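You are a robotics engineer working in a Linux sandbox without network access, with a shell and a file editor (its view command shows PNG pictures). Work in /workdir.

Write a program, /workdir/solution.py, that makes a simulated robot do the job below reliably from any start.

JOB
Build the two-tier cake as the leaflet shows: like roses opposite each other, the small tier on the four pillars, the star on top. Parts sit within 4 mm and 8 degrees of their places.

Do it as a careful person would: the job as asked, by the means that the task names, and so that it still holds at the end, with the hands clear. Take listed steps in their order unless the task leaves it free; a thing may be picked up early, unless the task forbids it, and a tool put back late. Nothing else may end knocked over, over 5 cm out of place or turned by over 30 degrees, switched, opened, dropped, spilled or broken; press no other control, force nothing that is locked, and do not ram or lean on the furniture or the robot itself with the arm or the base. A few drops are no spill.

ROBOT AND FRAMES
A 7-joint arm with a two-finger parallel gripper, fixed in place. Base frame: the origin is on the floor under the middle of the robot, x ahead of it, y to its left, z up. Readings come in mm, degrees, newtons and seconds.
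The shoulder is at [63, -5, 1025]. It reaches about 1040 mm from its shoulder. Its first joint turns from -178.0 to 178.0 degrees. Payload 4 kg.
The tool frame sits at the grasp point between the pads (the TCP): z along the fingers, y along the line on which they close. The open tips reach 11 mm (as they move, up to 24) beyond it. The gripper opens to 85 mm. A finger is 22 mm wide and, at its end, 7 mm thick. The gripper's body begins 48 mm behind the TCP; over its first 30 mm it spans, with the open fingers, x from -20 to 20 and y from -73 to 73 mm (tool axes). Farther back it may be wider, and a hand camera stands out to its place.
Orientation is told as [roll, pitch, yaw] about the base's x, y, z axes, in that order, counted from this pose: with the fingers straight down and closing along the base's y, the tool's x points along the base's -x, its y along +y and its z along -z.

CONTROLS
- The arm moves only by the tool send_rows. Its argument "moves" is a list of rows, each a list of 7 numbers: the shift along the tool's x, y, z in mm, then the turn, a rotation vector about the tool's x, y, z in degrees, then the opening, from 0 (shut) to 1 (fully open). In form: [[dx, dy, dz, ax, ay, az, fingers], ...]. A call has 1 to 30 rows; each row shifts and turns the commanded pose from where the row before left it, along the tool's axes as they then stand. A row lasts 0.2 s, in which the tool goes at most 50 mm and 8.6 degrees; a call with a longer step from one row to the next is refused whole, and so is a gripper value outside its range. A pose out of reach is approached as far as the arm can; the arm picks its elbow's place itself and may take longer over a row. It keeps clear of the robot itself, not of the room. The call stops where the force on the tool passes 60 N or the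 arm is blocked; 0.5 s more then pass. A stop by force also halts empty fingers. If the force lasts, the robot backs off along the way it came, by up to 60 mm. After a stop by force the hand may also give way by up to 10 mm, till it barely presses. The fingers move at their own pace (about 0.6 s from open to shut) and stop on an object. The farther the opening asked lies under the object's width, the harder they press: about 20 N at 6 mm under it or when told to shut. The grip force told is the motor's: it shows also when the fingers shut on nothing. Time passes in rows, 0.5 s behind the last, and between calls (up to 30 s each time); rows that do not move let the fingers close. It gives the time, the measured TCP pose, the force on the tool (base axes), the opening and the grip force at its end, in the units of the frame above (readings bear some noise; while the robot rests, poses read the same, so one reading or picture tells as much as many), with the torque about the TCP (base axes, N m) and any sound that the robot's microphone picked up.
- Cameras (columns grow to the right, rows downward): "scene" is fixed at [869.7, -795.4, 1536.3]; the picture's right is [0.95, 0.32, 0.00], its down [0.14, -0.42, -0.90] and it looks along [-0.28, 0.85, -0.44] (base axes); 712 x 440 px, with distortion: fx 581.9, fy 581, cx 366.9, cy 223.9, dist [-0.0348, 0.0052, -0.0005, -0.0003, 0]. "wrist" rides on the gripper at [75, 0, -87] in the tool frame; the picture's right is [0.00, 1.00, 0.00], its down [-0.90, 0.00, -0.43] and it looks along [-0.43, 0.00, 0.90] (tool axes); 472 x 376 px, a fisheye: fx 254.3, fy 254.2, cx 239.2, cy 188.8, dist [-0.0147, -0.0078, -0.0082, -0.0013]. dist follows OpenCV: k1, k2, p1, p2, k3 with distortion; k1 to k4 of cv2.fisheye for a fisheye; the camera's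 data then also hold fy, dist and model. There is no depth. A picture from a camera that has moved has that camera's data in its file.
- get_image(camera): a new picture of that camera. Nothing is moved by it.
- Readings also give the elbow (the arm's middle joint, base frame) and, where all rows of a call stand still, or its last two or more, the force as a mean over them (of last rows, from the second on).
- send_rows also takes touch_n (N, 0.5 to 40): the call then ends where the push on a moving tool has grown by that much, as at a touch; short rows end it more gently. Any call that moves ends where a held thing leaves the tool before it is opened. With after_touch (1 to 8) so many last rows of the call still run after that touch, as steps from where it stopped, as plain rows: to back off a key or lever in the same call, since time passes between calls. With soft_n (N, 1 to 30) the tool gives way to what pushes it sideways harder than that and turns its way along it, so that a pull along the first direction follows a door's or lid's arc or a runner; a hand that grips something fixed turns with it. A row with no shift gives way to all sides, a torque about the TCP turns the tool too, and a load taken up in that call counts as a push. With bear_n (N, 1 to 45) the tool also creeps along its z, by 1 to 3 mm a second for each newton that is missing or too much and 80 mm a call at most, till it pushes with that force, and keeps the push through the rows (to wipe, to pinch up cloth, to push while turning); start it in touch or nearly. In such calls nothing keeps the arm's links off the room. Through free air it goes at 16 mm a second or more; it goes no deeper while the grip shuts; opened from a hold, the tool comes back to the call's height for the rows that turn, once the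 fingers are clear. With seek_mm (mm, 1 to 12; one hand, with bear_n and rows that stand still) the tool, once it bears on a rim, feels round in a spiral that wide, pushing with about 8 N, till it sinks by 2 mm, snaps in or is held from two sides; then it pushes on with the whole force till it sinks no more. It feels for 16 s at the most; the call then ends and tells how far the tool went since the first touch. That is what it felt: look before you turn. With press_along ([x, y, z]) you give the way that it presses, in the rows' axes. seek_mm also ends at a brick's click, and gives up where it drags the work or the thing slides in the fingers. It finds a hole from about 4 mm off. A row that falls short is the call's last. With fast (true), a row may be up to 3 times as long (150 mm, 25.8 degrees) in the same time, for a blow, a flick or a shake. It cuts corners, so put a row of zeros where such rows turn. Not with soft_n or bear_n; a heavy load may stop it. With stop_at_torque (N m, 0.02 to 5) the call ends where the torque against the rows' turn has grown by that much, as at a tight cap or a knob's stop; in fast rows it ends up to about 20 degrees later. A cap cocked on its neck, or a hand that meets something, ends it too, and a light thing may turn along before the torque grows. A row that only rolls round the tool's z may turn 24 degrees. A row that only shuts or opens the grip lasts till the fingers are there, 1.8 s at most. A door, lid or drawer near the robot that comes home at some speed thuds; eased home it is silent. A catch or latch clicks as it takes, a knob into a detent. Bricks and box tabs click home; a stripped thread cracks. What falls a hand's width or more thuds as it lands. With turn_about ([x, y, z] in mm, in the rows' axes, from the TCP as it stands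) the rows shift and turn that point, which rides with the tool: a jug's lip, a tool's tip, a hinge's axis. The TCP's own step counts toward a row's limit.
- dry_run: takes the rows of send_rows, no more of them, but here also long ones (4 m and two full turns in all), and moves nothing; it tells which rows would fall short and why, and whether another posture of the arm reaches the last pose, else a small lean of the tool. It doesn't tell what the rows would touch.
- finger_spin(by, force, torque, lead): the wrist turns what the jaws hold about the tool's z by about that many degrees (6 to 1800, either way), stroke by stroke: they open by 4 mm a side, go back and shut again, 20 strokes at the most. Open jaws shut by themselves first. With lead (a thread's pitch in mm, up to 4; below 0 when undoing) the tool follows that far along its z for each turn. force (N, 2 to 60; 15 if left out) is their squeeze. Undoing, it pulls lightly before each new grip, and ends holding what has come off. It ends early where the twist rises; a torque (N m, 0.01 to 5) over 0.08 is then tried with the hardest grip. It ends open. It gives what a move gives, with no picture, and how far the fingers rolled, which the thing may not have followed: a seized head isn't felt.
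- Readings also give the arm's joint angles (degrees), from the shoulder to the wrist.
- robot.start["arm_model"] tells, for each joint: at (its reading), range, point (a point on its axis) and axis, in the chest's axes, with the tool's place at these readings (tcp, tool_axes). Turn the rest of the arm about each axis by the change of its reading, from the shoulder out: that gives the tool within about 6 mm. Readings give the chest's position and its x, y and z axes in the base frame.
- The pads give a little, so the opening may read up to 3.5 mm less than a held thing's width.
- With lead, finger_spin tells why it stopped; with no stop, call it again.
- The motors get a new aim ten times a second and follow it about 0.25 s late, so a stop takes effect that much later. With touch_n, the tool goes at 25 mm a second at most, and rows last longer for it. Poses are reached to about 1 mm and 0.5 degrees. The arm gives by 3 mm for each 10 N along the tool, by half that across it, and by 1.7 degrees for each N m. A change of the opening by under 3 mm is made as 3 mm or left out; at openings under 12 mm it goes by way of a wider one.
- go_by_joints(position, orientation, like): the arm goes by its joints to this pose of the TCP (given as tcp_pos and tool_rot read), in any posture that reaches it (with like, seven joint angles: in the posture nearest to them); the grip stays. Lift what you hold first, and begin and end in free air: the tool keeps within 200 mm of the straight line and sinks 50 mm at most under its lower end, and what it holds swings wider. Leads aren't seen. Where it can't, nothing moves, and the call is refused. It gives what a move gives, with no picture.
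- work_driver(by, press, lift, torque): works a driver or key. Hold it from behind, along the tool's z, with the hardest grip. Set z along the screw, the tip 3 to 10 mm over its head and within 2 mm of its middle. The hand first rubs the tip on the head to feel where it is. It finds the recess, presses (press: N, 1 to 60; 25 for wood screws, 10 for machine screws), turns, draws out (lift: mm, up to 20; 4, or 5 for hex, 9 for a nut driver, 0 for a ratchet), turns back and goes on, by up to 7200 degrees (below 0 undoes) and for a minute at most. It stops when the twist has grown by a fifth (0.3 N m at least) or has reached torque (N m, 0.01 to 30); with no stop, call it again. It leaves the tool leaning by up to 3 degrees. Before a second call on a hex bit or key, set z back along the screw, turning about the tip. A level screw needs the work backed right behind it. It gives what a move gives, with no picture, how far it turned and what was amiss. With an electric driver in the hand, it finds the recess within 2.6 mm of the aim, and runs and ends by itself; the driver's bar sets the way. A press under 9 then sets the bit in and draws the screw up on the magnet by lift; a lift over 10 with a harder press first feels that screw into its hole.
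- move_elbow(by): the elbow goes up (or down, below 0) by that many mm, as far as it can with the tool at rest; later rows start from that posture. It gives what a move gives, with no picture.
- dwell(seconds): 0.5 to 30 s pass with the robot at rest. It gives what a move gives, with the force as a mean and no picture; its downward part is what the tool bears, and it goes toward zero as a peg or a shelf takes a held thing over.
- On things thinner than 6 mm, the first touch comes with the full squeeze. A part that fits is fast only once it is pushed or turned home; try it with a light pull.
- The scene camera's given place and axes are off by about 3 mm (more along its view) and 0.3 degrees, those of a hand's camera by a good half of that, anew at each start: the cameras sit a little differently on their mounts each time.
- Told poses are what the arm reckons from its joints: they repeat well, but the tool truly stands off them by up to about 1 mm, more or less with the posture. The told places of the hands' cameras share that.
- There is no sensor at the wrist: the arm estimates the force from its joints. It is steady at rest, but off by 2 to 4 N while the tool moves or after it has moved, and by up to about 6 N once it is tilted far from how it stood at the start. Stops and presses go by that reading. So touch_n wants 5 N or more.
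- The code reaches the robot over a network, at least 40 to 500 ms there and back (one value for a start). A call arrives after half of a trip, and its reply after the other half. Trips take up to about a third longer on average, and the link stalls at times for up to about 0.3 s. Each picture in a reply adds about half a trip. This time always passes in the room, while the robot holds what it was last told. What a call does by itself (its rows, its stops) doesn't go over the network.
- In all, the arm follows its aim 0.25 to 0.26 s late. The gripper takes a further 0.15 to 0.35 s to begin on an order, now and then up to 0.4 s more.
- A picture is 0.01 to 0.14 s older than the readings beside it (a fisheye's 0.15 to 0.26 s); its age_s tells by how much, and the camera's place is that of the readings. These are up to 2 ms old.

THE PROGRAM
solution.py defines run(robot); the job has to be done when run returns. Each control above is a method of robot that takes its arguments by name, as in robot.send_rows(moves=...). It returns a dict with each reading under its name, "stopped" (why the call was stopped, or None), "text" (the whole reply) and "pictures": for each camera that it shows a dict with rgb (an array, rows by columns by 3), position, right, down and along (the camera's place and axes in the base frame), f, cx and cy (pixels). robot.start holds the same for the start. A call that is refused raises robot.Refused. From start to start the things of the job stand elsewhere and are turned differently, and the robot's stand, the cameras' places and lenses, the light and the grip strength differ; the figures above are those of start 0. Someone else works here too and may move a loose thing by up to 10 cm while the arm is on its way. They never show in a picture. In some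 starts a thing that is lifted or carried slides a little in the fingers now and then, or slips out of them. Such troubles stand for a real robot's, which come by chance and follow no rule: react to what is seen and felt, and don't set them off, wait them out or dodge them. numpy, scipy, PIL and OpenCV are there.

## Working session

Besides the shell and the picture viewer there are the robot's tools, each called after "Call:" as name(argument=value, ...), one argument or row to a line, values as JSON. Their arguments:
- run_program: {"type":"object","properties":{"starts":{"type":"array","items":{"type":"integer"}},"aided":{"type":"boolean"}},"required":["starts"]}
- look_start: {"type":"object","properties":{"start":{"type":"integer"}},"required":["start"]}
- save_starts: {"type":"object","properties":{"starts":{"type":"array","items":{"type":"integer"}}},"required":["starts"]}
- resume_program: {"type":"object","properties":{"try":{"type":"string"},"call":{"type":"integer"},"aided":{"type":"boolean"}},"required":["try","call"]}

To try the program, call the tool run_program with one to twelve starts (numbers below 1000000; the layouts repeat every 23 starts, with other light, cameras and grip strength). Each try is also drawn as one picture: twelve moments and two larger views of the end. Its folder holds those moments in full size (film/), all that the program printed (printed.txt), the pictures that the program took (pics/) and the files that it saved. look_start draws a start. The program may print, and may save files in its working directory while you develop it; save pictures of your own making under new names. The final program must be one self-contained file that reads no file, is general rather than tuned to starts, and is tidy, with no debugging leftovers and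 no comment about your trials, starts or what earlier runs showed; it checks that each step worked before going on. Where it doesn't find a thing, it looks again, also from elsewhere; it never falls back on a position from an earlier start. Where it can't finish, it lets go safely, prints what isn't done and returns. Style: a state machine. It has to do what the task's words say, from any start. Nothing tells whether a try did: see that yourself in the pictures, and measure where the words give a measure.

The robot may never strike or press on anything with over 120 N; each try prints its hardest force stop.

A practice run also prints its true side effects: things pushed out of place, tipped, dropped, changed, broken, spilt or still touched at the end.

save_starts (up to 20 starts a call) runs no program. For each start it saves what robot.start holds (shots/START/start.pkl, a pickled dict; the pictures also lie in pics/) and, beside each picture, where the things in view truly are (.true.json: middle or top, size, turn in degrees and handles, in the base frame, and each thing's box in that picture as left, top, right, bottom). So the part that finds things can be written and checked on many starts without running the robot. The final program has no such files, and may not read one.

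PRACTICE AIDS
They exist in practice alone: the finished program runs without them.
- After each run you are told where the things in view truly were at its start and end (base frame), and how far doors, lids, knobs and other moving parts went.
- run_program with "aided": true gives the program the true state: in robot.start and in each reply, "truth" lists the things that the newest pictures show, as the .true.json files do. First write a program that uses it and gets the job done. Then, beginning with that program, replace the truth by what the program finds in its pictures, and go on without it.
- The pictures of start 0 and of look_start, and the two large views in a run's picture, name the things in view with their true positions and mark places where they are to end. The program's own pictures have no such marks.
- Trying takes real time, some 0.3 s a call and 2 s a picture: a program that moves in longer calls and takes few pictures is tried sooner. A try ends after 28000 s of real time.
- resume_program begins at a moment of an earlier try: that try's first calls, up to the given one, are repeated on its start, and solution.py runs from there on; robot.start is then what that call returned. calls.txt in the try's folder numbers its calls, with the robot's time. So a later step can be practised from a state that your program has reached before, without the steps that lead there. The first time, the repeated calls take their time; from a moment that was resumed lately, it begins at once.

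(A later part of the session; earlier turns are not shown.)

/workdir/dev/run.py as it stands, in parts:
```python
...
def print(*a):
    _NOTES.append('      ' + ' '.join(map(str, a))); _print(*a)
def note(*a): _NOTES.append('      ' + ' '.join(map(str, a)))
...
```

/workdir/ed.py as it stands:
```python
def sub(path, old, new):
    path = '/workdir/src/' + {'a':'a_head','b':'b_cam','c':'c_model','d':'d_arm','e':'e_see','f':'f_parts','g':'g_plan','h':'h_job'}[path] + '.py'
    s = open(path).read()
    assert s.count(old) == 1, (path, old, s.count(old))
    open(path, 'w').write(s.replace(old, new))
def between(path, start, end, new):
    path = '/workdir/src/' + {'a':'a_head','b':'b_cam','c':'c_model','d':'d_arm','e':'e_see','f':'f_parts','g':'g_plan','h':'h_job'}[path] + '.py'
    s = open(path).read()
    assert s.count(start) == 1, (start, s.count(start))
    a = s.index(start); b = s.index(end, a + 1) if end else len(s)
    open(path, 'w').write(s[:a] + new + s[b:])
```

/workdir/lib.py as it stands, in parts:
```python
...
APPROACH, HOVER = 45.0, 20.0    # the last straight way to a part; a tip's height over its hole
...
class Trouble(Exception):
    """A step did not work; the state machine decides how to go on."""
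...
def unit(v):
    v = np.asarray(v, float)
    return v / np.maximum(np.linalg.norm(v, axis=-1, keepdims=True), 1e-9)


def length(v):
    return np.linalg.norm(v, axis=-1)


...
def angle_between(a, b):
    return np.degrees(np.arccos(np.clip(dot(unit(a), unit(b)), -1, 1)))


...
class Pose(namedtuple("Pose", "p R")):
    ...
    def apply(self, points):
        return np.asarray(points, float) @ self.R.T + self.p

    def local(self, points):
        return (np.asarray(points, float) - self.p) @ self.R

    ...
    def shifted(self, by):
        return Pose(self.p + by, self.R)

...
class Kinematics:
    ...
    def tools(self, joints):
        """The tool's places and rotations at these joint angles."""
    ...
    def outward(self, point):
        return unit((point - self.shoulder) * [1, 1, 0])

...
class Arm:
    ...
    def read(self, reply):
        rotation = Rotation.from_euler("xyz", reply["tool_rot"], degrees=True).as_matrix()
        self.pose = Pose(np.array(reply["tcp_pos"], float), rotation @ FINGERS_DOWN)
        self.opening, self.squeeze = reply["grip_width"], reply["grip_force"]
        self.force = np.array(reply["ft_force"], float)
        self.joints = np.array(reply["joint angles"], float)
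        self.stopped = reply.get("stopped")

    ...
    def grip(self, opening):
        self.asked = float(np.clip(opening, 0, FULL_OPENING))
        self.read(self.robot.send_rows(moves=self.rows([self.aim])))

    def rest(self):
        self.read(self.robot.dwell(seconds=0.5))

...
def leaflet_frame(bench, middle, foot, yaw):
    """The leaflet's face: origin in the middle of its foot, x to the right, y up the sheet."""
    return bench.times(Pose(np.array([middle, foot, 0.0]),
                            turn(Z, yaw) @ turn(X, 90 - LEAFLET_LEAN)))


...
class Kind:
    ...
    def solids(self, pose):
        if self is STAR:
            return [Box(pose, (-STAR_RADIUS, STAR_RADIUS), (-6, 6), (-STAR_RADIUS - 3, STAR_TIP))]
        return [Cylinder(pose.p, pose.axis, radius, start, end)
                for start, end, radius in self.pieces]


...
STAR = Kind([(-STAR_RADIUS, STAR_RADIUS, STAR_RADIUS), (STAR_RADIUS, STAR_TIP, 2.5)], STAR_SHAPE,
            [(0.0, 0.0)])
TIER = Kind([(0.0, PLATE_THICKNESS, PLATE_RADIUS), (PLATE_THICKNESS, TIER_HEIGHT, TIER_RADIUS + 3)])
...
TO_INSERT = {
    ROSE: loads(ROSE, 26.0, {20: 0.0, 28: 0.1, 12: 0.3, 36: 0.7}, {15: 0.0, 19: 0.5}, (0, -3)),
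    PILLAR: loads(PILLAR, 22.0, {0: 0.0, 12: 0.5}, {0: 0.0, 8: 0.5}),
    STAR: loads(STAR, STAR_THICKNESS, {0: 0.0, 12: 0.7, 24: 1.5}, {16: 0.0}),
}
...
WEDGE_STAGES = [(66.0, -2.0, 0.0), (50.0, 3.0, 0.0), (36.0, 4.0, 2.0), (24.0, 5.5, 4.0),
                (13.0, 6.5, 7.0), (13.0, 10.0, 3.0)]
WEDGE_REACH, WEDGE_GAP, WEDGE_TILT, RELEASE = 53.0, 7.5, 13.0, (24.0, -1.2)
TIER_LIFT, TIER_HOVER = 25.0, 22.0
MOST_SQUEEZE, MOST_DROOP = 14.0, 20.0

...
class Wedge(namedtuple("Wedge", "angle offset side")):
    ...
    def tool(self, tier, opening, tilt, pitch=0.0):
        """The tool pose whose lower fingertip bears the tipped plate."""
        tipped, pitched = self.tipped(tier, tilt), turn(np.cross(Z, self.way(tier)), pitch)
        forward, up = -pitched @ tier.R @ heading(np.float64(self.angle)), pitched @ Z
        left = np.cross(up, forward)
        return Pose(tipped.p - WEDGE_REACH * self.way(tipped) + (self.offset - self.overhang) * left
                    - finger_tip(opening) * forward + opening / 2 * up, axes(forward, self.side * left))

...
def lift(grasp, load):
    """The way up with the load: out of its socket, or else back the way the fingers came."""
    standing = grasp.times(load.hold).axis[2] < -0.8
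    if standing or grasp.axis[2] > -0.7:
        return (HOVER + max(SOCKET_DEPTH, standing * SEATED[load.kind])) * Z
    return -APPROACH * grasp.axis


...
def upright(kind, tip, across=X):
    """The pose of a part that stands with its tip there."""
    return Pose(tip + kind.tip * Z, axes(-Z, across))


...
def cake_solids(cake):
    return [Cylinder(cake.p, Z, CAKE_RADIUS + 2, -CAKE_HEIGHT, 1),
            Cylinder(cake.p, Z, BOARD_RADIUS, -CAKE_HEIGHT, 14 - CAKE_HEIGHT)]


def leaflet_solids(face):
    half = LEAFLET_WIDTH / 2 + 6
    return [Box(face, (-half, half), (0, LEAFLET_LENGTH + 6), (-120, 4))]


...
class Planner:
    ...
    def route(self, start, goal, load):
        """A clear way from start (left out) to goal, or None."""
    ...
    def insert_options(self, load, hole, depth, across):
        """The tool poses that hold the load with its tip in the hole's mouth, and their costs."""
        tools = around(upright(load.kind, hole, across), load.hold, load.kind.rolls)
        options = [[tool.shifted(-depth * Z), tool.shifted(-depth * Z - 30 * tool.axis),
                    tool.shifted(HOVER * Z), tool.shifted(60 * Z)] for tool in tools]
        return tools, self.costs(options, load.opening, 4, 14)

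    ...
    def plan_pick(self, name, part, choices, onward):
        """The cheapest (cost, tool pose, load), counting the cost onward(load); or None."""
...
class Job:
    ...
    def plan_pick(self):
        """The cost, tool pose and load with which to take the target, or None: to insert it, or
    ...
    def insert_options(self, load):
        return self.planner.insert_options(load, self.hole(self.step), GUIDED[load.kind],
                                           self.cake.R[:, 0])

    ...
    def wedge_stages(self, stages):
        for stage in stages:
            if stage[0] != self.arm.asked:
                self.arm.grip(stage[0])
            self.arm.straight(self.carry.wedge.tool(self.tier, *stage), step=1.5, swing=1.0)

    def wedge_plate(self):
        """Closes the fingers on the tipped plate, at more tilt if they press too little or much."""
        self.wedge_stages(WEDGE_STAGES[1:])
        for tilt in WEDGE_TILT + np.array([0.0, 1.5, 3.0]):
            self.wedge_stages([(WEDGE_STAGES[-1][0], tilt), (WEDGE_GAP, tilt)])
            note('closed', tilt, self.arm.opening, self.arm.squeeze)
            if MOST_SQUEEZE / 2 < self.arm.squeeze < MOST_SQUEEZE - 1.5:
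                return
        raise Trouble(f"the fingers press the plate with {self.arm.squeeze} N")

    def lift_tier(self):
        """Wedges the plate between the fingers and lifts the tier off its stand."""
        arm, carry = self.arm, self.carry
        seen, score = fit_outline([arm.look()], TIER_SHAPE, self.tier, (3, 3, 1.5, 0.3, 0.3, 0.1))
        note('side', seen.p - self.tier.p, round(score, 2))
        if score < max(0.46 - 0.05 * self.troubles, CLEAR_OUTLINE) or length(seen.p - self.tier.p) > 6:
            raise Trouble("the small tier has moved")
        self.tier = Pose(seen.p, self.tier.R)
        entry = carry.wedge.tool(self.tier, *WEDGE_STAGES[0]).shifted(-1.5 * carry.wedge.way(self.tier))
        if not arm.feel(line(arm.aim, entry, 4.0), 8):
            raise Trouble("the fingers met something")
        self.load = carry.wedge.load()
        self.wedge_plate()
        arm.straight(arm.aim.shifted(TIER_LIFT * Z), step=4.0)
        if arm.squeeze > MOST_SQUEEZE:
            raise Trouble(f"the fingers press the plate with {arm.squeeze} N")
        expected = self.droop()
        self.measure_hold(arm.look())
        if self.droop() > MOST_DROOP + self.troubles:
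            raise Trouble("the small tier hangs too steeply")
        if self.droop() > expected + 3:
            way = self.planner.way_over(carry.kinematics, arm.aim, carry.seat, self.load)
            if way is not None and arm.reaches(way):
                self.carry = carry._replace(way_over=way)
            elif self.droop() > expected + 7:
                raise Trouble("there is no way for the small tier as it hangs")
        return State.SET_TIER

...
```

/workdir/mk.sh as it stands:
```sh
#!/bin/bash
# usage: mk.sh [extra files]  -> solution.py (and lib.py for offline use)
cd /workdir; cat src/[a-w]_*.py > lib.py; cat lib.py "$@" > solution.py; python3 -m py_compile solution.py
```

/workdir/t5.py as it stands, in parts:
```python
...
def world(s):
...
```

```bash
cd /workdir; cat > t50.py <<'E'
import glob,re,sys
for d in sorted(glob.glob('runs/04[5-9]*')+glob.glob('runs/05*')):
    try: L=open(d+'/moves.txt').read().split('\n'); N=open(d+'/notes.txt').read()
    except: continue
    rows=[]
    for l in L:
        m=re.match(r'(\d+) (\w+) n=(\d+) .*? t=(\S+) p=(\[.*?\]) r=(\[.*?\]) F=(\[.*?\]) T=(\[.*?\]) w=(\S+) g=(\S+) j=\[.*?\] (.*)',l)
        if m: rows.append((int(m[1]),int(m[3]),float(m[4]),eval(m[5]),eval(m[6]),float(m[9]),float(m[10]),'left' in m[11][:60]))
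    out=[]
    for i in range(1,len(rows)-2):
        a,b,c,e=rows[i-1:i+3]
        if 12<a[5]<14.5 and b[5]<11 and abs(abs(b[4][0])-90)<10 and b[1]==1:
            out.append('%d: %.1f>%.1f/%.1f%s(%.1fs)>%.1f/%.1f%s'%(b[0],a[5],b[5],b[6],'L'*b[7],b[2]-a[2],c[5],c[6],'L'*c[7])+('>>%.1f/%.1f%s'%(e[5],e[6],'L'*e[7]) if e[5]<12 else ''))
    print(d[5:],' | '.join(out))
E
python3 t50.py
```

```text
045_start0 360: 13.7>8.6/10.2(1.7s)>8.2/9.9>>8.6/9.7
045_start10 351: 12.8>6.1/12.1(2.2s)>6.1/11.6>>6.3/12.2
045_start11 513: 12.9>5.9/8.9(1.8s)>6.3/9.1>>6.3/8.6
045_start12 
045_start13 309: 13.5>6.5/9.3(1.8s)>6.8/10.0>>6.8/9.7
045_start16 322: 12.8>4.4/10.1(1.1s)>4.8/9.9>>4.8/10.6
045_start8 
045_start9 332: 13.3>4.5/11.9(1.3s)>4.5/11.7>>4.5/11.9
046_start12 493: 13.2>9.2/6.7(1.2s)>8.5/4.2 | 497: 13.5>9.5/5.7(1.1s)>9.2/3.9 | 501: 13.2>8.8/11.8(2.2s)>8.8/11.1>>8.8/11.1
046_start17 477: 13.3>9.1/6.1(1.2s)>8.8/4.0 | 481: 12.9>8.0/9.1(1.9s)>8.0/8.8>>8.0/8.7
046_start18 430: 13.4>9.3/5.5(1.4s)>9.0/4.0 | 434: 13.4>9.6/13.7(1.2s)>8.3/10.7>>8.3/10.9
046_start19 398: 13.2>8.9/6.2(1.4s)>8.4/2.1L | 402: 13.5>9.2/5.2(1.2s)>8.4/3.2 | 406: 13.5>9.7/4.8(1.2s)>8.9/2.8>>8.9/2.5 | 470: 13.5>9.2/5.5(1.2s)>8.4/3.8 | 474: 13.5>9.7/5.1(1.4s)>8.9/3.1 | 478: 12.7>9.7/3.7(1.4s)>8.1/11.9>>8.4/12.1
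046_start2 389: 13.6>8.7/5.4(1.4s)>8.4/3.4 | 393: 13.6>8.7/6.2(1.1s)>8.4/4.2 | 397: 13.3>8.7/7.2(1.3s)>8.4/4.2>>8.4/4.3 | 467: 12.7>6.5/9.9(2.3s)>6.5/10.5>>6.5/11.0
046_start20 416: 13.6>9.2/7.2(1.2s)>8.8/5.0 | 420: 13.6>9.2/3.9L(1.8s)>4.0/15.5 | 424: 13.2>5.2/13.4(1.4s)>5.2/13.8>>5.2/13.7 | 488: 12.8>4.4/10.0(1.8s)>4.4/10.7>>4.4/10.1
046_start21 443: 12.9>4.5/12.4(1.8s)>4.5/12.3>>4.5/12.3
046_start8 364: 13.7>8.4/11.7(1.4s)>8.0/9.4>>8.0/9.9
```

```bash
cd /workdir; cp solution.py sol_046.py; cat > solution.py <<'E'
def run(robot):
    def grip(w):
        o = robot.send_rows(moves=[[0,0,0,0,0,0,w/85]]); return o
    for pre, asked in [(13,7.5),(12.2,7.5),(11.5,7.5),(13,7.0),(12.2,7.0),(14.5,7.5),(13,6.5),(12.2,6.5)]:
        out=[]
        for k in range(5):
            a=grip(pre); b=grip(asked); c=robot.dwell(seconds=0.5)
            out.append('%.1f>%.1f/%.1f%s>%.1f/%.1f'%(a['grip_width'],b['grip_width'],b['grip_force'],'L'*bool(b['stopped']),c['grip_width'],c['grip_force']))
        print(pre,asked,' | '.join(out))
E
```

```text
(no output)
```

Call:
resume_program(
  try="046_start19",
  call=397,
)

```text
start 19: the program ran to its end; ended at 865 s after 120 calls; force stops 0; side effects: none; picture: runs/047_start19/film.png
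truly, at the start (base frame, mm): large cake tier middle [316.0, 309.0, 891.0], turned 138.0 degrees; small cake tier middle [115.0, 433.0, 921.0], turned -45.0 degrees; cake pillar middle [417.0, 130.0, 920.0], turned -45.0 degrees; pink sugar rose middle [450.0, 186.0, 863.0], turned -139.0 degrees; cake pillar middle [454.0, 93.0, 920.0], turned -45.0 degrees; pink sugar rose middle [552.0, 90.0, 863.0], turned -65.0 degrees; cake pillar middle [540.0, 9.0, 920.0], turned -45.0 degrees; yellow sugar rose middle [678.0, 89.0, 863.0], turned -175.0 degrees; cake pillar middle [576.0, -28.0, 920.0], turned -45.0 degrees; yellow sugar rose middle [498.0, 249.0, 859.0], turned 96.0 degrees; star topper middle [496.0, 49.0, 904.0], turned -45.0 degrees; fountain auger middle [592.0, -115.0, 928.0], turned -45.0 degrees; fountain column middle [655.0, -52.0, 930.0], turned -45.0 degrees
truly, at the end (base frame, mm): large cake tier middle [316.0, 309.0, 891.0], turned 138.0 degrees; small cake tier middle [139.0, 425.0, 921.0], turned -44.0 degrees; cake pillar middle [313.0, 376.0, 927.0], turned -6.0 degrees; pink sugar rose middle [368.0, 366.0, 926.0], turned -137.0 degrees; cake pillar middle [382.0, 313.0, 927.0], turned -11.0 degrees; pink sugar rose middle [264.0, 251.0, 926.0], turned -142.0 degrees; cake pillar middle [250.0, 305.0, 927.0], turned 55.0 degrees; yellow sugar rose middle [375.0, 257.0, 926.0], turned -111.0 degrees; cake pillar middle [320.0, 244.0, 927.0], turned -74.0 degrees; star topper middle [496.0, 49.0, 904.0], turned -45.0 degrees; thumb nut middle [-102.0, 527.0, 745.0], turned 45.0 degrees; stamp frame middle [-117.0, 640.0, 755.0], turned 45.0 degrees
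13 7.5 13.2>8.9/5.7>8.9/5.2 | 12.7>9.2/3.2>9.2/2.7 | 13.2>8.9/5.6>8.4/14.9 | 12.7>9.2/2.8>8.9/2.4 | 13.2>7.3/12.3>7.3/13.1
12.2 7.5 12.4>8.9/4.8>7.6/21.9 | 12.4>8.4/4.0>8.4/3.4 | 12.4>8.4/2.7>8.4/3.0 | 12.4>8.4/3.6>8.1/2.0 | 12.4>8.4/3.6>8.1/3.1
11.5 7.5 11.9>8.4/0.9>8.4/0.2 | 11.6>8.4/2.4>8.1/1.7 | 11.1>8.1/2.5>8.1/2.0 | 11.9>8.4/0.5>8.4/0.8 | 11.6>8.1/1.9>8.1/1.8
13 7.0 13.2>7.6/3.4>7.6/2.8 | 13.5>7.6/0.9>7.6/0.7 | 12.7>8.1/0.3>8.1/0.6 | 13.2>7.3/1.9>7.3/1.4 | 13.2>7.3/1.7>7.3/1.3
12.2 7.0 12.4>7.3/1.5>7.3/0.4 | 12.4>6.8/0.5>6.8/0.4 | 11.9>6.8/0.8>6.8/0.4 | 12.7>8.1/0.1>8.1/0.0 | 11.9>6.5/0.1>6.5/1.2
14.5 7.5 14.3>7.3/0.1>7.3/0.3 | 14.3>6.8/0.5>6.8/0.0 | 15.1>8.4/0.7>8.4/0.3 | 14.3>6.8/0.6>6.8/0.0 | 15.1>8.4/0.6>8.4/0.4
13 6.5 13.5>7.3/0.3>7.3/0.2 | 13.5>7.3/0.6>7.3/0.6 | 13.2>6.8/0.3>6.8/0.1 | 12.7>5.7/0.2>5.7/0.6 | 12.7>7.3/0.0>7.3/0.1
12.2 6.5 12.4>6.8/0.0>6.8/0.1 | 12.7>5.7/0.1>5.7/0.0 | 12.4>7.3/0.1>7.3/0.1 | 11.9>6.5/0.1>6.5/0.0 | 12.4>6.8/0.0>6.8/0.1
```

```bash
cd /workdir; cat > solution.py <<'E'
def run(robot):
    def grip(w):
        o = robot.send_rows(moves=[[0,0,0,0,0,0,w/85]]); print(w,o['time_s'],o['grip_width'],o['grip_force'],o['stopped'],[l for l in o['text'].split('\n') if 'sound' in l or 'heard' in l]); return o
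    grip(5.5)
    for k in range(3):
        o=robot.dwell(seconds=4); print(o['grip_width'],o['grip_force'],[l for l in o['text'].split('\n') if 'sound' in l or 'heard' in l])
    grip(13); grip(40)
E
grep -l -i -E "crack|broke" runs/*/printed.txt runs/*/notes.txt runs/*/calls.txt 2>/dev/null | head -20
```

```text
(no output)
```

Call:
resume_program(
  try="046_start19",
  call=397,
)

```text
start 19: the program ran to its end; ended at 727 s after 6 calls; force stops 0; side effects: tc upper is still touched; picture: runs/048_start19/film.png
truly, at the start (base frame, mm): large cake tier middle [316.0, 309.0, 891.0], turned 138.0 degrees; small cake tier middle [115.0, 433.0, 921.0], turned -45.0 degrees; cake pillar middle [417.0, 130.0, 920.0], turned -45.0 degrees; pink sugar rose middle [450.0, 186.0, 863.0], turned -139.0 degrees; cake pillar middle [454.0, 93.0, 920.0], turned -45.0 degrees; pink sugar rose middle [552.0, 90.0, 863.0], turned -65.0 degrees; cake pillar middle [540.0, 9.0, 920.0], turned -45.0 degrees; yellow sugar rose middle [678.0, 89.0, 863.0], turned -175.0 degrees; cake pillar middle [576.0, -28.0, 920.0], turned -45.0 degrees; yellow sugar rose middle [498.0, 249.0, 859.0], turned 96.0 degrees; star topper middle [496.0, 49.0, 904.0], turned -45.0 degrees; fountain auger middle [592.0, -115.0, 928.0], turned -45.0 degrees; fountain column middle [655.0, -52.0, 930.0], turned -45.0 degrees
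truly, at the end (base frame, mm): large cake tier middle [316.0, 309.0, 891.0], turned 138.0 degrees; small cake tier middle [119.0, 431.0, 923.0], turned -44.0 degrees; cake pillar middle [313.0, 376.0, 927.0], turned -6.0 degrees; pink sugar rose middle [368.0, 366.0, 926.0], turned -137.0 degrees; cake pillar middle [382.0, 313.0, 927.0], turned -11.0 degrees; pink sugar rose middle [264.0, 251.0, 926.0], turned -142.0 degrees; cake pillar middle [250.0, 305.0, 927.0], turned 55.0 degrees; yellow sugar rose middle [375.0, 257.0, 926.0], turned -111.0 degrees; cake pillar middle [320.0, 244.0, 927.0], turned -74.0 degrees; star topper middle [496.0, 49.0, 904.0], turned -45.0 degrees; thumb nut middle [-102.0, 527.0, 745.0], turned 45.0 degrees; stamp frame middle [-117.0, 640.0, 755.0], turned 45.0 degrees
5.5 709.9 8.4 10.0 None []
8.4 9.0 []
8.4 9.3 []
8.4 9.5 []
13 725.5 13.5 0.3 None []
40 726.9 40.8 0.5 None []
```

```bash
cd /workdir; cat > solution.py <<'E'
def run(robot):
    def grip(w):
        o = robot.send_rows(moves=[[0,0,0,0,0,0,w/85]]); print(w,o['time_s'],o['grip_width'],o['grip_force'],o['stopped'],[l for l in o['text'].split('\n') if 'sound' in l or 'heard' in l]); return o
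    grip(2)
    grip(13); grip(40)
E
```

```text
(no output)
```

Call:
resume_program(
  try="046_start19",
  call=397,
)

```text
start 19: the program ran to its end; ended at 713 s after 3 calls; force stops 0; side effects: tc upper is still touched; picture: runs/049_start19/film.png
truly, at the start (base frame, mm): large cake tier middle [316.0, 309.0, 891.0], turned 138.0 degrees; small cake tier middle [115.0, 433.0, 921.0], turned -45.0 degrees; cake pillar middle [417.0, 130.0, 920.0], turned -45.0 degrees; pink sugar rose middle [450.0, 186.0, 863.0], turned -139.0 degrees; cake pillar middle [454.0, 93.0, 920.0], turned -45.0 degrees; pink sugar rose middle [552.0, 90.0, 863.0], turned -65.0 degrees; cake pillar middle [540.0, 9.0, 920.0], turned -45.0 degrees; yellow sugar rose middle [678.0, 89.0, 863.0], turned -175.0 degrees; cake pillar middle [576.0, -28.0, 920.0], turned -45.0 degrees; yellow sugar rose middle [498.0, 249.0, 859.0], turned 96.0 degrees; star topper middle [496.0, 49.0, 904.0], turned -45.0 degrees; fountain auger middle [592.0, -115.0, 928.0], turned -45.0 degrees; fountain column middle [655.0, -52.0, 930.0], turned -45.0 degrees
truly, at the end (base frame, mm): large cake tier middle [316.0, 309.0, 891.0], turned 138.0 degrees; small cake tier middle [120.0, 431.0, 923.0], turned -44.0 degrees; cake pillar middle [313.0, 376.0, 927.0], turned -6.0 degrees; pink sugar rose middle [368.0, 366.0, 926.0], turned -137.0 degrees; cake pillar middle [382.0, 313.0, 927.0], turned -11.0 degrees; pink sugar rose middle [264.0, 251.0, 926.0], turned -142.0 degrees; cake pillar middle [250.0, 305.0, 927.0], turned 55.0 degrees; yellow sugar rose middle [375.0, 257.0, 926.0], turned -111.0 degrees; cake pillar middle [320.0, 244.0, 927.0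], turned -74.0 degrees; star topper middle [496.0, 49.0, 904.0], turned -45.0 degrees; thumb nut middle [-102.0, 527.0, 745.0], turned 45.0 degrees; stamp frame middle [-117.0, 640.0, 755.0], turned 45.0 degrees
2 709.9 4.1 14.4 None []
13 711.2 13.2 0.7 None []
40 712.6 40.5 0.8 None []
```

```bash
cd /workdir; cat > solution.py <<'E'
def run(robot):
    def grip(w):
        o = robot.send_rows(moves=[[0,0,0,0,0,0,w/85]]); print(w,o['time_s'],o['grip_width'],o['grip_force'],o['stopped'],[l for l in o['text'].split('\n') if 'sound' in l or 'heard' in l]); return o
    grip(0)
    grip(13); grip(40)
E
```

```text
(no output)
```

Call:
resume_program(
  try="046_start19",
  call=397,
)

```text
start 19: the program ran to its end; ended at 713 s after 3 calls; force stops 0; side effects: tc upper broken; tc upper is still touched; picture: runs/050_start19/film.png
truly, at the start (base frame, mm): large cake tier middle [316.0, 309.0, 891.0], turned 138.0 degrees; small cake tier middle [115.0, 433.0, 921.0], turned -45.0 degrees; cake pillar middle [417.0, 130.0, 920.0], turned -45.0 degrees; pink sugar rose middle [450.0, 186.0, 863.0], turned -139.0 degrees; cake pillar middle [454.0, 93.0, 920.0], turned -45.0 degrees; pink sugar rose middle [552.0, 90.0, 863.0], turned -65.0 degrees; cake pillar middle [540.0, 9.0, 920.0], turned -45.0 degrees; yellow sugar rose middle [678.0, 89.0, 863.0], turned -175.0 degrees; cake pillar middle [576.0, -28.0, 920.0], turned -45.0 degrees; yellow sugar rose middle [498.0, 249.0, 859.0], turned 96.0 degrees; star topper middle [496.0, 49.0, 904.0], turned -45.0 degrees; fountain auger middle [592.0, -115.0, 928.0], turned -45.0 degrees; fountain column middle [655.0, -52.0, 930.0], turned -45.0 degrees
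truly, at the end (base frame, mm): large cake tier middle [316.0, 309.0, 891.0], turned 138.0 degrees; small cake tier middle [120.0, 431.0, 923.0], turned -44.0 degrees; cake pillar middle [313.0, 376.0, 927.0], turned -6.0 degrees; pink sugar rose middle [368.0, 366.0, 926.0], turned -137.0 degrees; cake pillar middle [382.0, 313.0, 927.0], turned -11.0 degrees; pink sugar rose middle [264.0, 251.0, 926.0], turned -142.0 degrees; cake pillar middle [250.0, 305.0, 927.0], turned 55.0 degrees; yellow sugar rose middle [375.0, 257.0, 926.0], turned -111.0 degrees; cake pillar middle [320.0, 244.0, 927.0], turned -74.0 degrees; star topper middle [496.0, 49.0, 904.0], turned -45.0 degrees; thumb nut middle [-102.0, 527.0, 745.0], turned 45.0 degrees; stamp frame middle [-117.0, 640.0, 755.0], turned 45.0 degrees
0 709.9 3.5 21.9 None []
13 711.2 13.2 0.5 None []
40 712.6 40.5 0.5 None []
```

```bash
cd /workdir; cat > e1.py <<'E'
from ed import *
between('h','    def wedge_plate(self)','    def lift_tier','''    def wedge_plate(self):
        """Closes the fingers on the tipped plate, at more tilt if they press too little or much."""
        arm = self.arm
        self.wedge_stages(WEDGE_STAGES[1:])
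        for tilt in WEDGE_TILT + np.array([0.0, 1.5, 3.0]):
            self.wedge_stages([(WEDGE_STAGES[-1][0], tilt)])
            arm.grip(WEDGE_GAP)
            note('closed', tilt, arm.opening, arm.squeeze)
            if not arm.stopped and LEAST_SQUEEZE < arm.squeeze < MOST_SQUEEZE:
                self.wedge_stages([(WEDGE_GAP, tilt)])
                note('settled', arm.opening, arm.squeeze)
                if not arm.stopped and LEAST_SQUEEZE < arm.squeeze < MOST_SQUEEZE - 1:
                    return
        squeeze = arm.squeeze
        arm.grip(WEDGE_STAGES[-1][0])
        raise Trouble(f"the fingers press the plate with {squeeze} N")

''')
sub('g','MOST_SQUEEZE, MOST_DROOP = 14.0, 20.0','LEAST_SQUEEZE, MOST_SQUEEZE, MOST_DROOP = 7.5, 14.0, 20.0')
sub('d','''        self.read(self.robot.send_rows(moves=self.rows([self.aim])))
''','''        self.read(self.robot.send_rows(moves=self.rows([self.aim])))
        if self.stopped:
            self.aim = self.pose
''')
sub('g','{0: 0.0, 12: 0.7, 24: 1.5}, {16: 0.0})','{0: 0.0, 12: 0.7, 24: 1.5, 36: 2.5}, {16: 0.0, 6: 0.6, -4: 1.4})')
sub('g','tool.shifted(HOVER * Z), tool.shifted(60 * Z)]','tool.shifted(HOVER * Z), tool.shifted(1.7 * HOVER * Z)]')
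E
python3 e1.py; ./mk.sh dev/hooks.py dev/run.py; cat > t49.py <<'E'
from t5 import *
for s in range(23):
  out=[]
  for extra in (0,25):
    P,B,cake,tier,R=world(s)
    for k in list(P.things):
        if k[0] in 'rpt' and k!='rack': del P.things[k]
    cake=cake.shifted(extra*P.kinematics.outward(cake.p)); P.things['cake']=cake_solids(cake); P.things['leaflet']=leaflet_solids(leaflet_frame(B,-280,max(215,B.local(cake.p)[1]+140),0))
    t=cake.shifted(48*Z); P.things['small tier']=TIER.solids(t); hole=t.p+52*Z
    star=upright(STAR,B.apply([0,0,5]),B.R[:,0])
    pl=P.plan_pick('star',star,TO_INSERT[STAR],lambda l:P.insert_options(l,hole,28,cake.R[:,0])[1].min())
    if pl is None: out.append('NONE'); continue
    l=pl[2]; tools,c=P.insert_options(l,hole,28,cake.R[:,0]); tool=tools[c.argmin()]; del P.things['star']; P.arm.opening=6
    sight=unit((hole-tool.apply(P.arm.camera.p))*[1,1,0])
    r=[P.route(pl[1].shifted(lift(pl[1],l)),tool.shifted(20*Z+k*sight),l) is not None for k in (5,11)]
    out.append('r%d depth %d slant %d cost %.1f route %s'%(length((hole-P.kinematics.shoulder)[:2]),l.hold.p[2],angle_between(l.hold.axis,Z).round(),pl[0],r))
  print(s,' | '.join(out),flush=True)
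E
python3 t49.py
```

```text
0 r557 depth 16 slant 0 cost 1.0 route [True, True] | r582 depth 16 slant 12 cost 2.4 route [True, True]
1 r472 depth 16 slant 0 cost 0.3 route [True, True] | r497 depth 16 slant 0 cost 0.4 route [True, True]
2 r533 depth 16 slant 0 cost 0.6 route [True, True] | r558 depth 16 slant 0 cost 1.0 route [True, True]
3 r455 depth 16 slant 0 cost 0.3 route [True, True] | r480 depth 16 slant 0 cost 0.3 route [True, True]
4 r479 depth 16 slant 0 cost 0.3 route [True, True] | r504 depth 16 slant 0 cost 0.4 route [True, True]
5 r435 depth 16 slant 0 cost 0.3 route [True, True] | r460 depth 16 slant 0 cost 0.3 route [True, True]
6 r548 depth 16 slant 0 cost 0.8 route [True, True] | r573 depth 6 slant 0 cost 1.8 route [True, True]
7 r436 depth 16 slant 0 cost 0.3 route [True, True] | r461 depth 16 slant 0 cost 0.3 route [True, True]
8 r416 depth 16 slant 0 cost 0.2 route [True, True] | r441 depth 16 slant 0 cost 0.3 route [True, True]
9 r466 depth 16 slant 0 cost 0.3 route [True, True] | r491 depth 16 slant 0 cost 0.4 route [True, True]
10 r536 depth 16 slant 0 cost 0.7 route [True, True] | r561 depth 16 slant 0 cost 1.1 route [True, True]
11 r406 depth 16 slant 0 cost 0.2 route [True, True] | r431 depth 16 slant 0 cost 0.3 route [True, True]
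12 r571 depth 6 slant 0 cost 1.7 route [True, True] | r596 depth 16 slant 36 cost 4.1 route [True, True]
13 r461 depth 16 slant 0 cost 0.3 route [True, True] | r486 depth 16 slant 0 cost 0.3 route [True, True]
14 r436 depth 16 slant 0 cost 0.3 route [True, True] | r461 depth 16 slant 0 cost 0.3 route [True, True]
15 r453 depth 16 slant 0 cost 0.3 route [True, True] | r478 depth 16 slant 0 cost 0.3 route [True, True]
16 r509 depth 16 slant 0 cost 0.4 route [True, True] | r534 depth 16 slant 0 cost 0.6 route [True, True]
17 r544 depth 16 slant 0 cost 0.8 route [True, True] | r569 depth 16 slant 12 cost 1.4 route [True, True]
18 r498 depth 16 slant 0 cost 0.4 route [True, True] | r523 depth 16 slant 0 cost 0.5 route [True, True]
19 r401 depth 16 slant 0 cost 0.2 route [True, True] | r426 depth 16 slant 0 cost 0.2 route [True, True]
20 r469 depth 16 slant 0 cost 0.3 route [True, True] | r494 depth 16 slant 0 cost 0.4 route [True, True]
21 r572 depth 6 slant 0 cost 1.7 route [True, True] | r597 depth -4 slant 24 cost 5.0 route [True, True]
22 r540 depth 16 slant 0 cost 0.7 route [True, True] | r565 depth 16 slant 0 cost 1.3 route [True, True]
```

```bash
cd /workdir; cat src/e_see.py
```

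```text
# --------------------------------------------------------------------------------------
# Finding the cakes, the rack and the leaflet
# --------------------------------------------------------------------------------------
def top_view(view, frame, reach, pitch, image=None):
    """The picture laid onto the frame's x-y plane: (points, values, visible)."""
    steps = np.arange(-reach, reach + pitch / 2, pitch)
    points = frame.p + steps[None, :, None] * frame.R[:, 0] + steps[:, None, None] * frame.R[:, 1]
    return points, view.sample(view.rgb if image is None else image, points), view.sees(points)


def dark_spot(view, point, diameter, slack=3.0):
    """The middle of the round, level hole of that size near the point, or None."""
    pitch = diameter / 24
    points, rgb, visible = top_view(view, Pose(point, np.eye(3)), diameter + slack, pitch)
    grey = rgb.mean(-1)
    near = length(points - point) < diameter / 2 + slack
    if not visible[near].all():
        return None
    dark, light = np.percentile(grey[near], 4), np.percentile(grey[visible], 70)
    if dark > 0.8 * light:
        return None
    labels, count = ndimage.label(grey < (dark + light) / 2)
    for label in range(1, count + 1):
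        inside = points[labels == label]
        size = 2 * pitch * np.sqrt(len(inside) / np.pi)
        middle = inside.mean(0)
        if (0.65 < size / diameter < 1.35 and length(middle - point) < slack
                and length(inside - middle).max() < 0.65 * size + 0.4):
            return middle
    return None


def dark_dots(view, height):
    """Where small dark dots on a lighter ground would lie, were they at that height."""
    grey = cv2.GaussianBlur(view.rgb.mean(-1), (0, 0), 0.6)
    ground = cv2.morphologyEx(grey, cv2.MORPH_CLOSE, np.ones((25, 25), np.uint8))
    mask = ((grey < 0.68 * ground) & (ground > 70)).astype(np.uint8)
    _, _, stats, middles = cv2.connectedComponentsWithStats(mask)
    area, box = stats[1:, 4], stats[1:, 2] * stats[1:, 3]
    middles = middles[1:][(area >= 4) & (area < 600) & (area > 0.45 * box)]
    middles = middles[view.ray(middles)[:, 2] < -0.15]
    points = view.on_plane(middles, height * Z)
    return points[view.sees(points)] if len(points) else points


def fit_level(model, seen):
    """The level pose that lays the model's points onto the seen ones, and the worst miss."""
    a, b = model - model.mean(0), seen - seen.mean(0)
    rotation = turn(Z, np.degrees(np.arctan2(np.cross(a, b)[:, 2].sum(), dot(a, b).sum())))
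    pose = Pose(seen.mean(0) - rotation @ model.mean(0), rotation)
    return pose, length(pose.apply(model) - seen).max()


def match_pattern(pattern, dots, least, slack=4.0):
    """Level poses under which at least that many of the pattern's points fall on dots."""
    found = []
    spacing = length(dots[:, None] - dots[None])
    for pair in itertools.combinations(range(len(pattern)), 2):
        model = pattern[list(pair)]
        for ends in np.argwhere(np.abs(spacing - length(model[1] - model[0])) < slack):
            pose = fit_level(model, dots[ends])[0]
            gaps = length(pose.apply(pattern)[:, None] - dots[None])
            hit = gaps.min(1) < slack
            if hit.sum() >= least:
                pose, miss = fit_level(pattern[hit], dots[gaps.argmin(1)[hit]])
                found.append((-hit.sum(), miss, pose))
    return [pose for _, _, pose in sorted(found, key=lambda entry: entry[:2])]


def nearest_quarter(pose, yaw):
    """The fourfold symmetric pose, turned by quarters to lie nearest to that yaw."""
    return Pose(pose.p, turn(Z, yaw + wrap(pose.yaw - yaw, 90.0)))


CAKE_HOLES = flat(ROSE_HOLES + PILLAR_HOLES)
CAKE_HOLE_SIZES = [ROSE_HOLE] * 4 + [PILLAR_HOLE] * 4


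def cake_holes(view, cake, slack=3.0):
    """The open holes of the large tier that show: {index: place}."""
    spots = {index: dark_spot(view, point, CAKE_HOLE_SIZES[index], slack)
             for index, point in enumerate(cake.apply(CAKE_HOLES))}
    return {index: spot for index, spot in spots.items() if spot is not None}


def find_cake(view, height, yaw=0.0):
    """The pose of the large tier's top, from at least four open holes."""
    best, most = None, 3
    for guess in match_pattern(CAKE_HOLES, dark_dots(view, height), 4, 5.0)[:12]:
        guess = nearest_quarter(guess, yaw)
        holes = cake_holes(view, guess, 5.0)
        if len(holes) > most and is_icing(view, guess.apply(ring(45.0))):
            pose, miss = fit_level(CAKE_HOLES[list(holes)], np.array(list(holes.values())))
            if miss < 4:
                best, most = pose, len(holes)
    return best


def is_icing(view, points):
    """Whether the points look plain and pale."""
    seen = view.sees(points)
    if seen.sum() < 6:
        return False
    rgb = view.sample(view.rgb, points[seen])
    pale = (rgb.min(-1) > 0.55 * rgb.max(-1)) & (rgb.mean(-1) > 0.6 * np.median(rgb.mean(-1)))
    return pale.mean() > 0.75 and np.median(rgb.mean(-1)) > np.median(view.rgb.mean(-1))


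def calibrate(views, cake):
    """Fits the camera's seat (in place) and the large tier's pose to its holes in all views."""
    mount, sightings = views[0].mount, []
    for view in views:
        holes = cake_holes(view, cake, 7.0)
        if len(holes) >= 5:
            sightings.append((view, list(holes), view.project(np.array(list(holes.values())))))
    if len(sightings) < 3:
        raise Trouble("the large tier's holes do not show in enough pictures")

    def misses(values):
        mount[:] = values[:6]
        pose, slips = level_pose(*values[6:10]), values[10:].reshape(-1, 3)
        parts = [(view.project(pose.apply(CAKE_HOLES[index]) + slip) - pixels).ravel() / 0.2
                 for (view, index, pixels), slip in zip(sightings, slips)]
        return np.concatenate(parts + [values[:3] / 1.8, values[3:6] / 0.2, slips.ravel() / 0.3])

    fit = least_squares(misses, np.r_[mount, cake.p, cake.yaw, np.zeros(3 * len(sightings))],
                        loss="soft_l1", f_scale=2.0)
    mount[:] = fit.x[:6]
    return level_pose(*fit.x[6:10]), np.sqrt(np.mean(fit.fun ** 2))


def blueness(view):
    rgb = view.rgb + 4
    return (rgb[..., 2] - rgb[..., 0]) / (rgb[..., 2] + rgb[..., 0])


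def find_rack(views, counter, cake):
    """The bench frame, from the rack's row of rose sockets on its blue top."""
    left, right, front, back = RACK_OUTLINE
    top = flat(list(itertools.product(np.linspace(left + 7, right - 7, 18),
                                      np.linspace(front + 7, -20, 6))))
    sockets, blues, guesses = flat(RACK_ROSE_SOCKETS), [blueness(view) for view in views], []
    for view, blue in zip(views, blues):
        dots = dark_dots(view, counter + RACK_HEIGHT)
        if len(dots) > 1:
            on_blue = view.sample(blue, dots + 8 * X) > 0.03
            guesses += [guess for guess in match_pattern(sockets, dots[on_blue], 2, 3.0)
                        if guess.local(cake.p)[0] < 0]

    def score(guess):
        points = guess.apply(top)
        seen = np.array([view.sees(points) & (angle_between(view.eye - points, Z) < 45)
                         for view in views])
        blue = seen * np.array([view.sample(image, points) for view, image in zip(views, blues)])
        is_blue = blue > max(0.6 * np.median(blue.max(0)), 0.07)
        return np.mean(is_blue.sum(0) >= np.maximum(seen.sum(0) / 2, 1))

    best = max(guesses, key=score, default=None)
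    return None if best is None or score(best) < 0.87 else best.shifted(-RACK_HEIGHT * Z)


def refine_rack(views, bench):
    """The bench frame fitted to the rose sockets in several views, or None."""
    sockets, model, seen = flat(RACK_ROSE_SOCKETS) + RACK_HEIGHT * Z, [], []
    for view, socket in itertools.product(views, sockets):
        point = bench.apply(socket)
        if angle_between(view.eye - point, Z) < 35:
            spot = dark_spot(view, point, ROSE_HOLE, 6.0)
            if spot is not None:
                model.append(socket)
                seen.append(spot)
    if len(np.unique(model, axis=0)) < 2:
        return None
    return fit_level(np.array(model), np.array(seen))[0]


def beads(view, guess, radius):
    """How well a ring of pink beads shows around the guess: their redness over the icing's."""
    rgb = view.rgb + 4
    red = (rgb[..., 0] - rgb[..., 1]) / (rgb[..., 0] + rgb[..., 1])
    on, inside = guess + ring(radius, 60), guess + ring(radius - 10, 60)
    seen = view.sees(on) & view.sees(inside)
    if seen.sum() < 20:
        return 0.0
    return float(np.median((view.sample(red, on) - view.sample(red, inside))[seen]))


def find_tier_top(view, height, allowed):
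    """The star's hole in the small tier's top, at that height and an allowed place, or None."""
    dots = [point for point in dark_dots(view, height) if allowed(point)
            and is_icing(view, point + ring(25.0)) and beads(view, point, TIER_RADIUS - 4) > 0.012]
    spots = [dark_spot(view, point, STAR_HOLE) for point in dots]
    spots = [spot for spot in spots if spot is not None]
    return max(spots, key=lambda spot: beads(view, spot, TIER_RADIUS - 4), default=None)


def find_tier(views, base, yaw, allowed):
    """The pose of the small tier's underside, which is at the height base, or None."""
    tops = [(view, find_tier_top(view, base + TIER_HEIGHT, allowed)) for view in views]
    tops = [(view, top) for view, top in tops if top is not None]
    if not tops:
        return None
    middle = np.median([top for _, top in tops], axis=0) - TIER_HEIGHT * Z
    plate, radius, turns = middle + PLATE_THICKNESS * Z, length(PILLAR_HOLES[0]), []
    for view, top in tops:
        centre = np.r_[top[:2], plate[2]]
        for point in dark_dots(view, plate[2]):
            spot = dark_spot(view, point, PLATE_HOLE) if abs(length(point - centre) - radius) < 4 \
                else None
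            if spot is not None:
                turns.append(wrap(bearing(spot - centre) - 45 - yaw, 90.0))
    if len(turns) < 2:
        return None
    turns = turns[0] + wrap(np.array(turns) - turns[0], 90.0)
    return level_pose(*middle, yaw + np.mean(turns[np.abs(turns - np.median(turns)) < 3]))


def leaflet_frame(bench, middle, foot, yaw):
    """The leaflet's face: origin in the middle of its foot, x to the right, y up the sheet."""
    return bench.times(Pose(np.array([middle, foot, 0.0]),
                            turn(Z, yaw) @ turn(X, 90 - LEAFLET_LEAN)))


def find_leaflet(views, bench, cake):
    """The leaflet's face behind the large tier: the plane on which the views agree."""
    greys = [cv2.GaussianBlur(view.rgb.mean(-1), (0, 0), 1.2) for view in views]
    details = [np.clip((grey - cv2.GaussianBlur(grey, (0, 0), 6)) / 15, -1, 1) for grey in greys]
    sheet = flat(list(itertools.product(np.arange(-150, 151, 6), np.arange(10, 200, 6))))
    middle, behind = bench.local(cake.p)[:2] + [0, BOARD_RADIUS]

    def showing(view, points):
        over_cake = view.on_plane(view.project(points), cake.p)
        return view.sees(points) & ((length(over_cake - cake.p) > CAKE_RADIUS + 5)
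                                    | (points[..., 2] > cake.p[2]))

    def agreement(place):
        points = leaflet_frame(bench, middle, *place).apply(sheet)
        seen = np.array([showing(view, points) for view in views])
        values = seen * np.array([view.sample(d, points) for view, d in zip(views, details)])
        power = (values ** 2).sum(0)
        return (values.sum(0) ** 2 - power).sum() / (((seen.sum(0) - 1) * power).sum() + 100)

    best = max(itertools.product(behind + np.arange(-10, 180, 8), range(-16, 17, 4)), key=agreement)
    best = max((np.add(best, step) for step in itertools.product(range(-6, 7, 2), range(-3, 4))),
               key=agreement)
    if agreement(best) < 0.25:
        return None

    def edges(shift):
        face, contrast = leaflet_frame(bench, middle, *best), 0.0
        for side, view in itertools.product((-1, 1), views):
            inside, outside = (face.apply(flat([(shift + side * (LEAFLET_WIDTH / 2 + across), up)
                                                for up in range(10, 200, 8)])) for across in (-5, 5))
            step = (view.sample(view.rgb, inside) - view.sample(view.rgb, outside))[:, 0]
            contrast += np.clip(step, -20, 40)[showing(view, inside) & showing(view, outside)].sum()
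        return contrast

    face = leaflet_frame(bench, middle, *best)
    return face.shifted(max(range(-140, 141, 4), key=edges) * face.R[:, 0])
```

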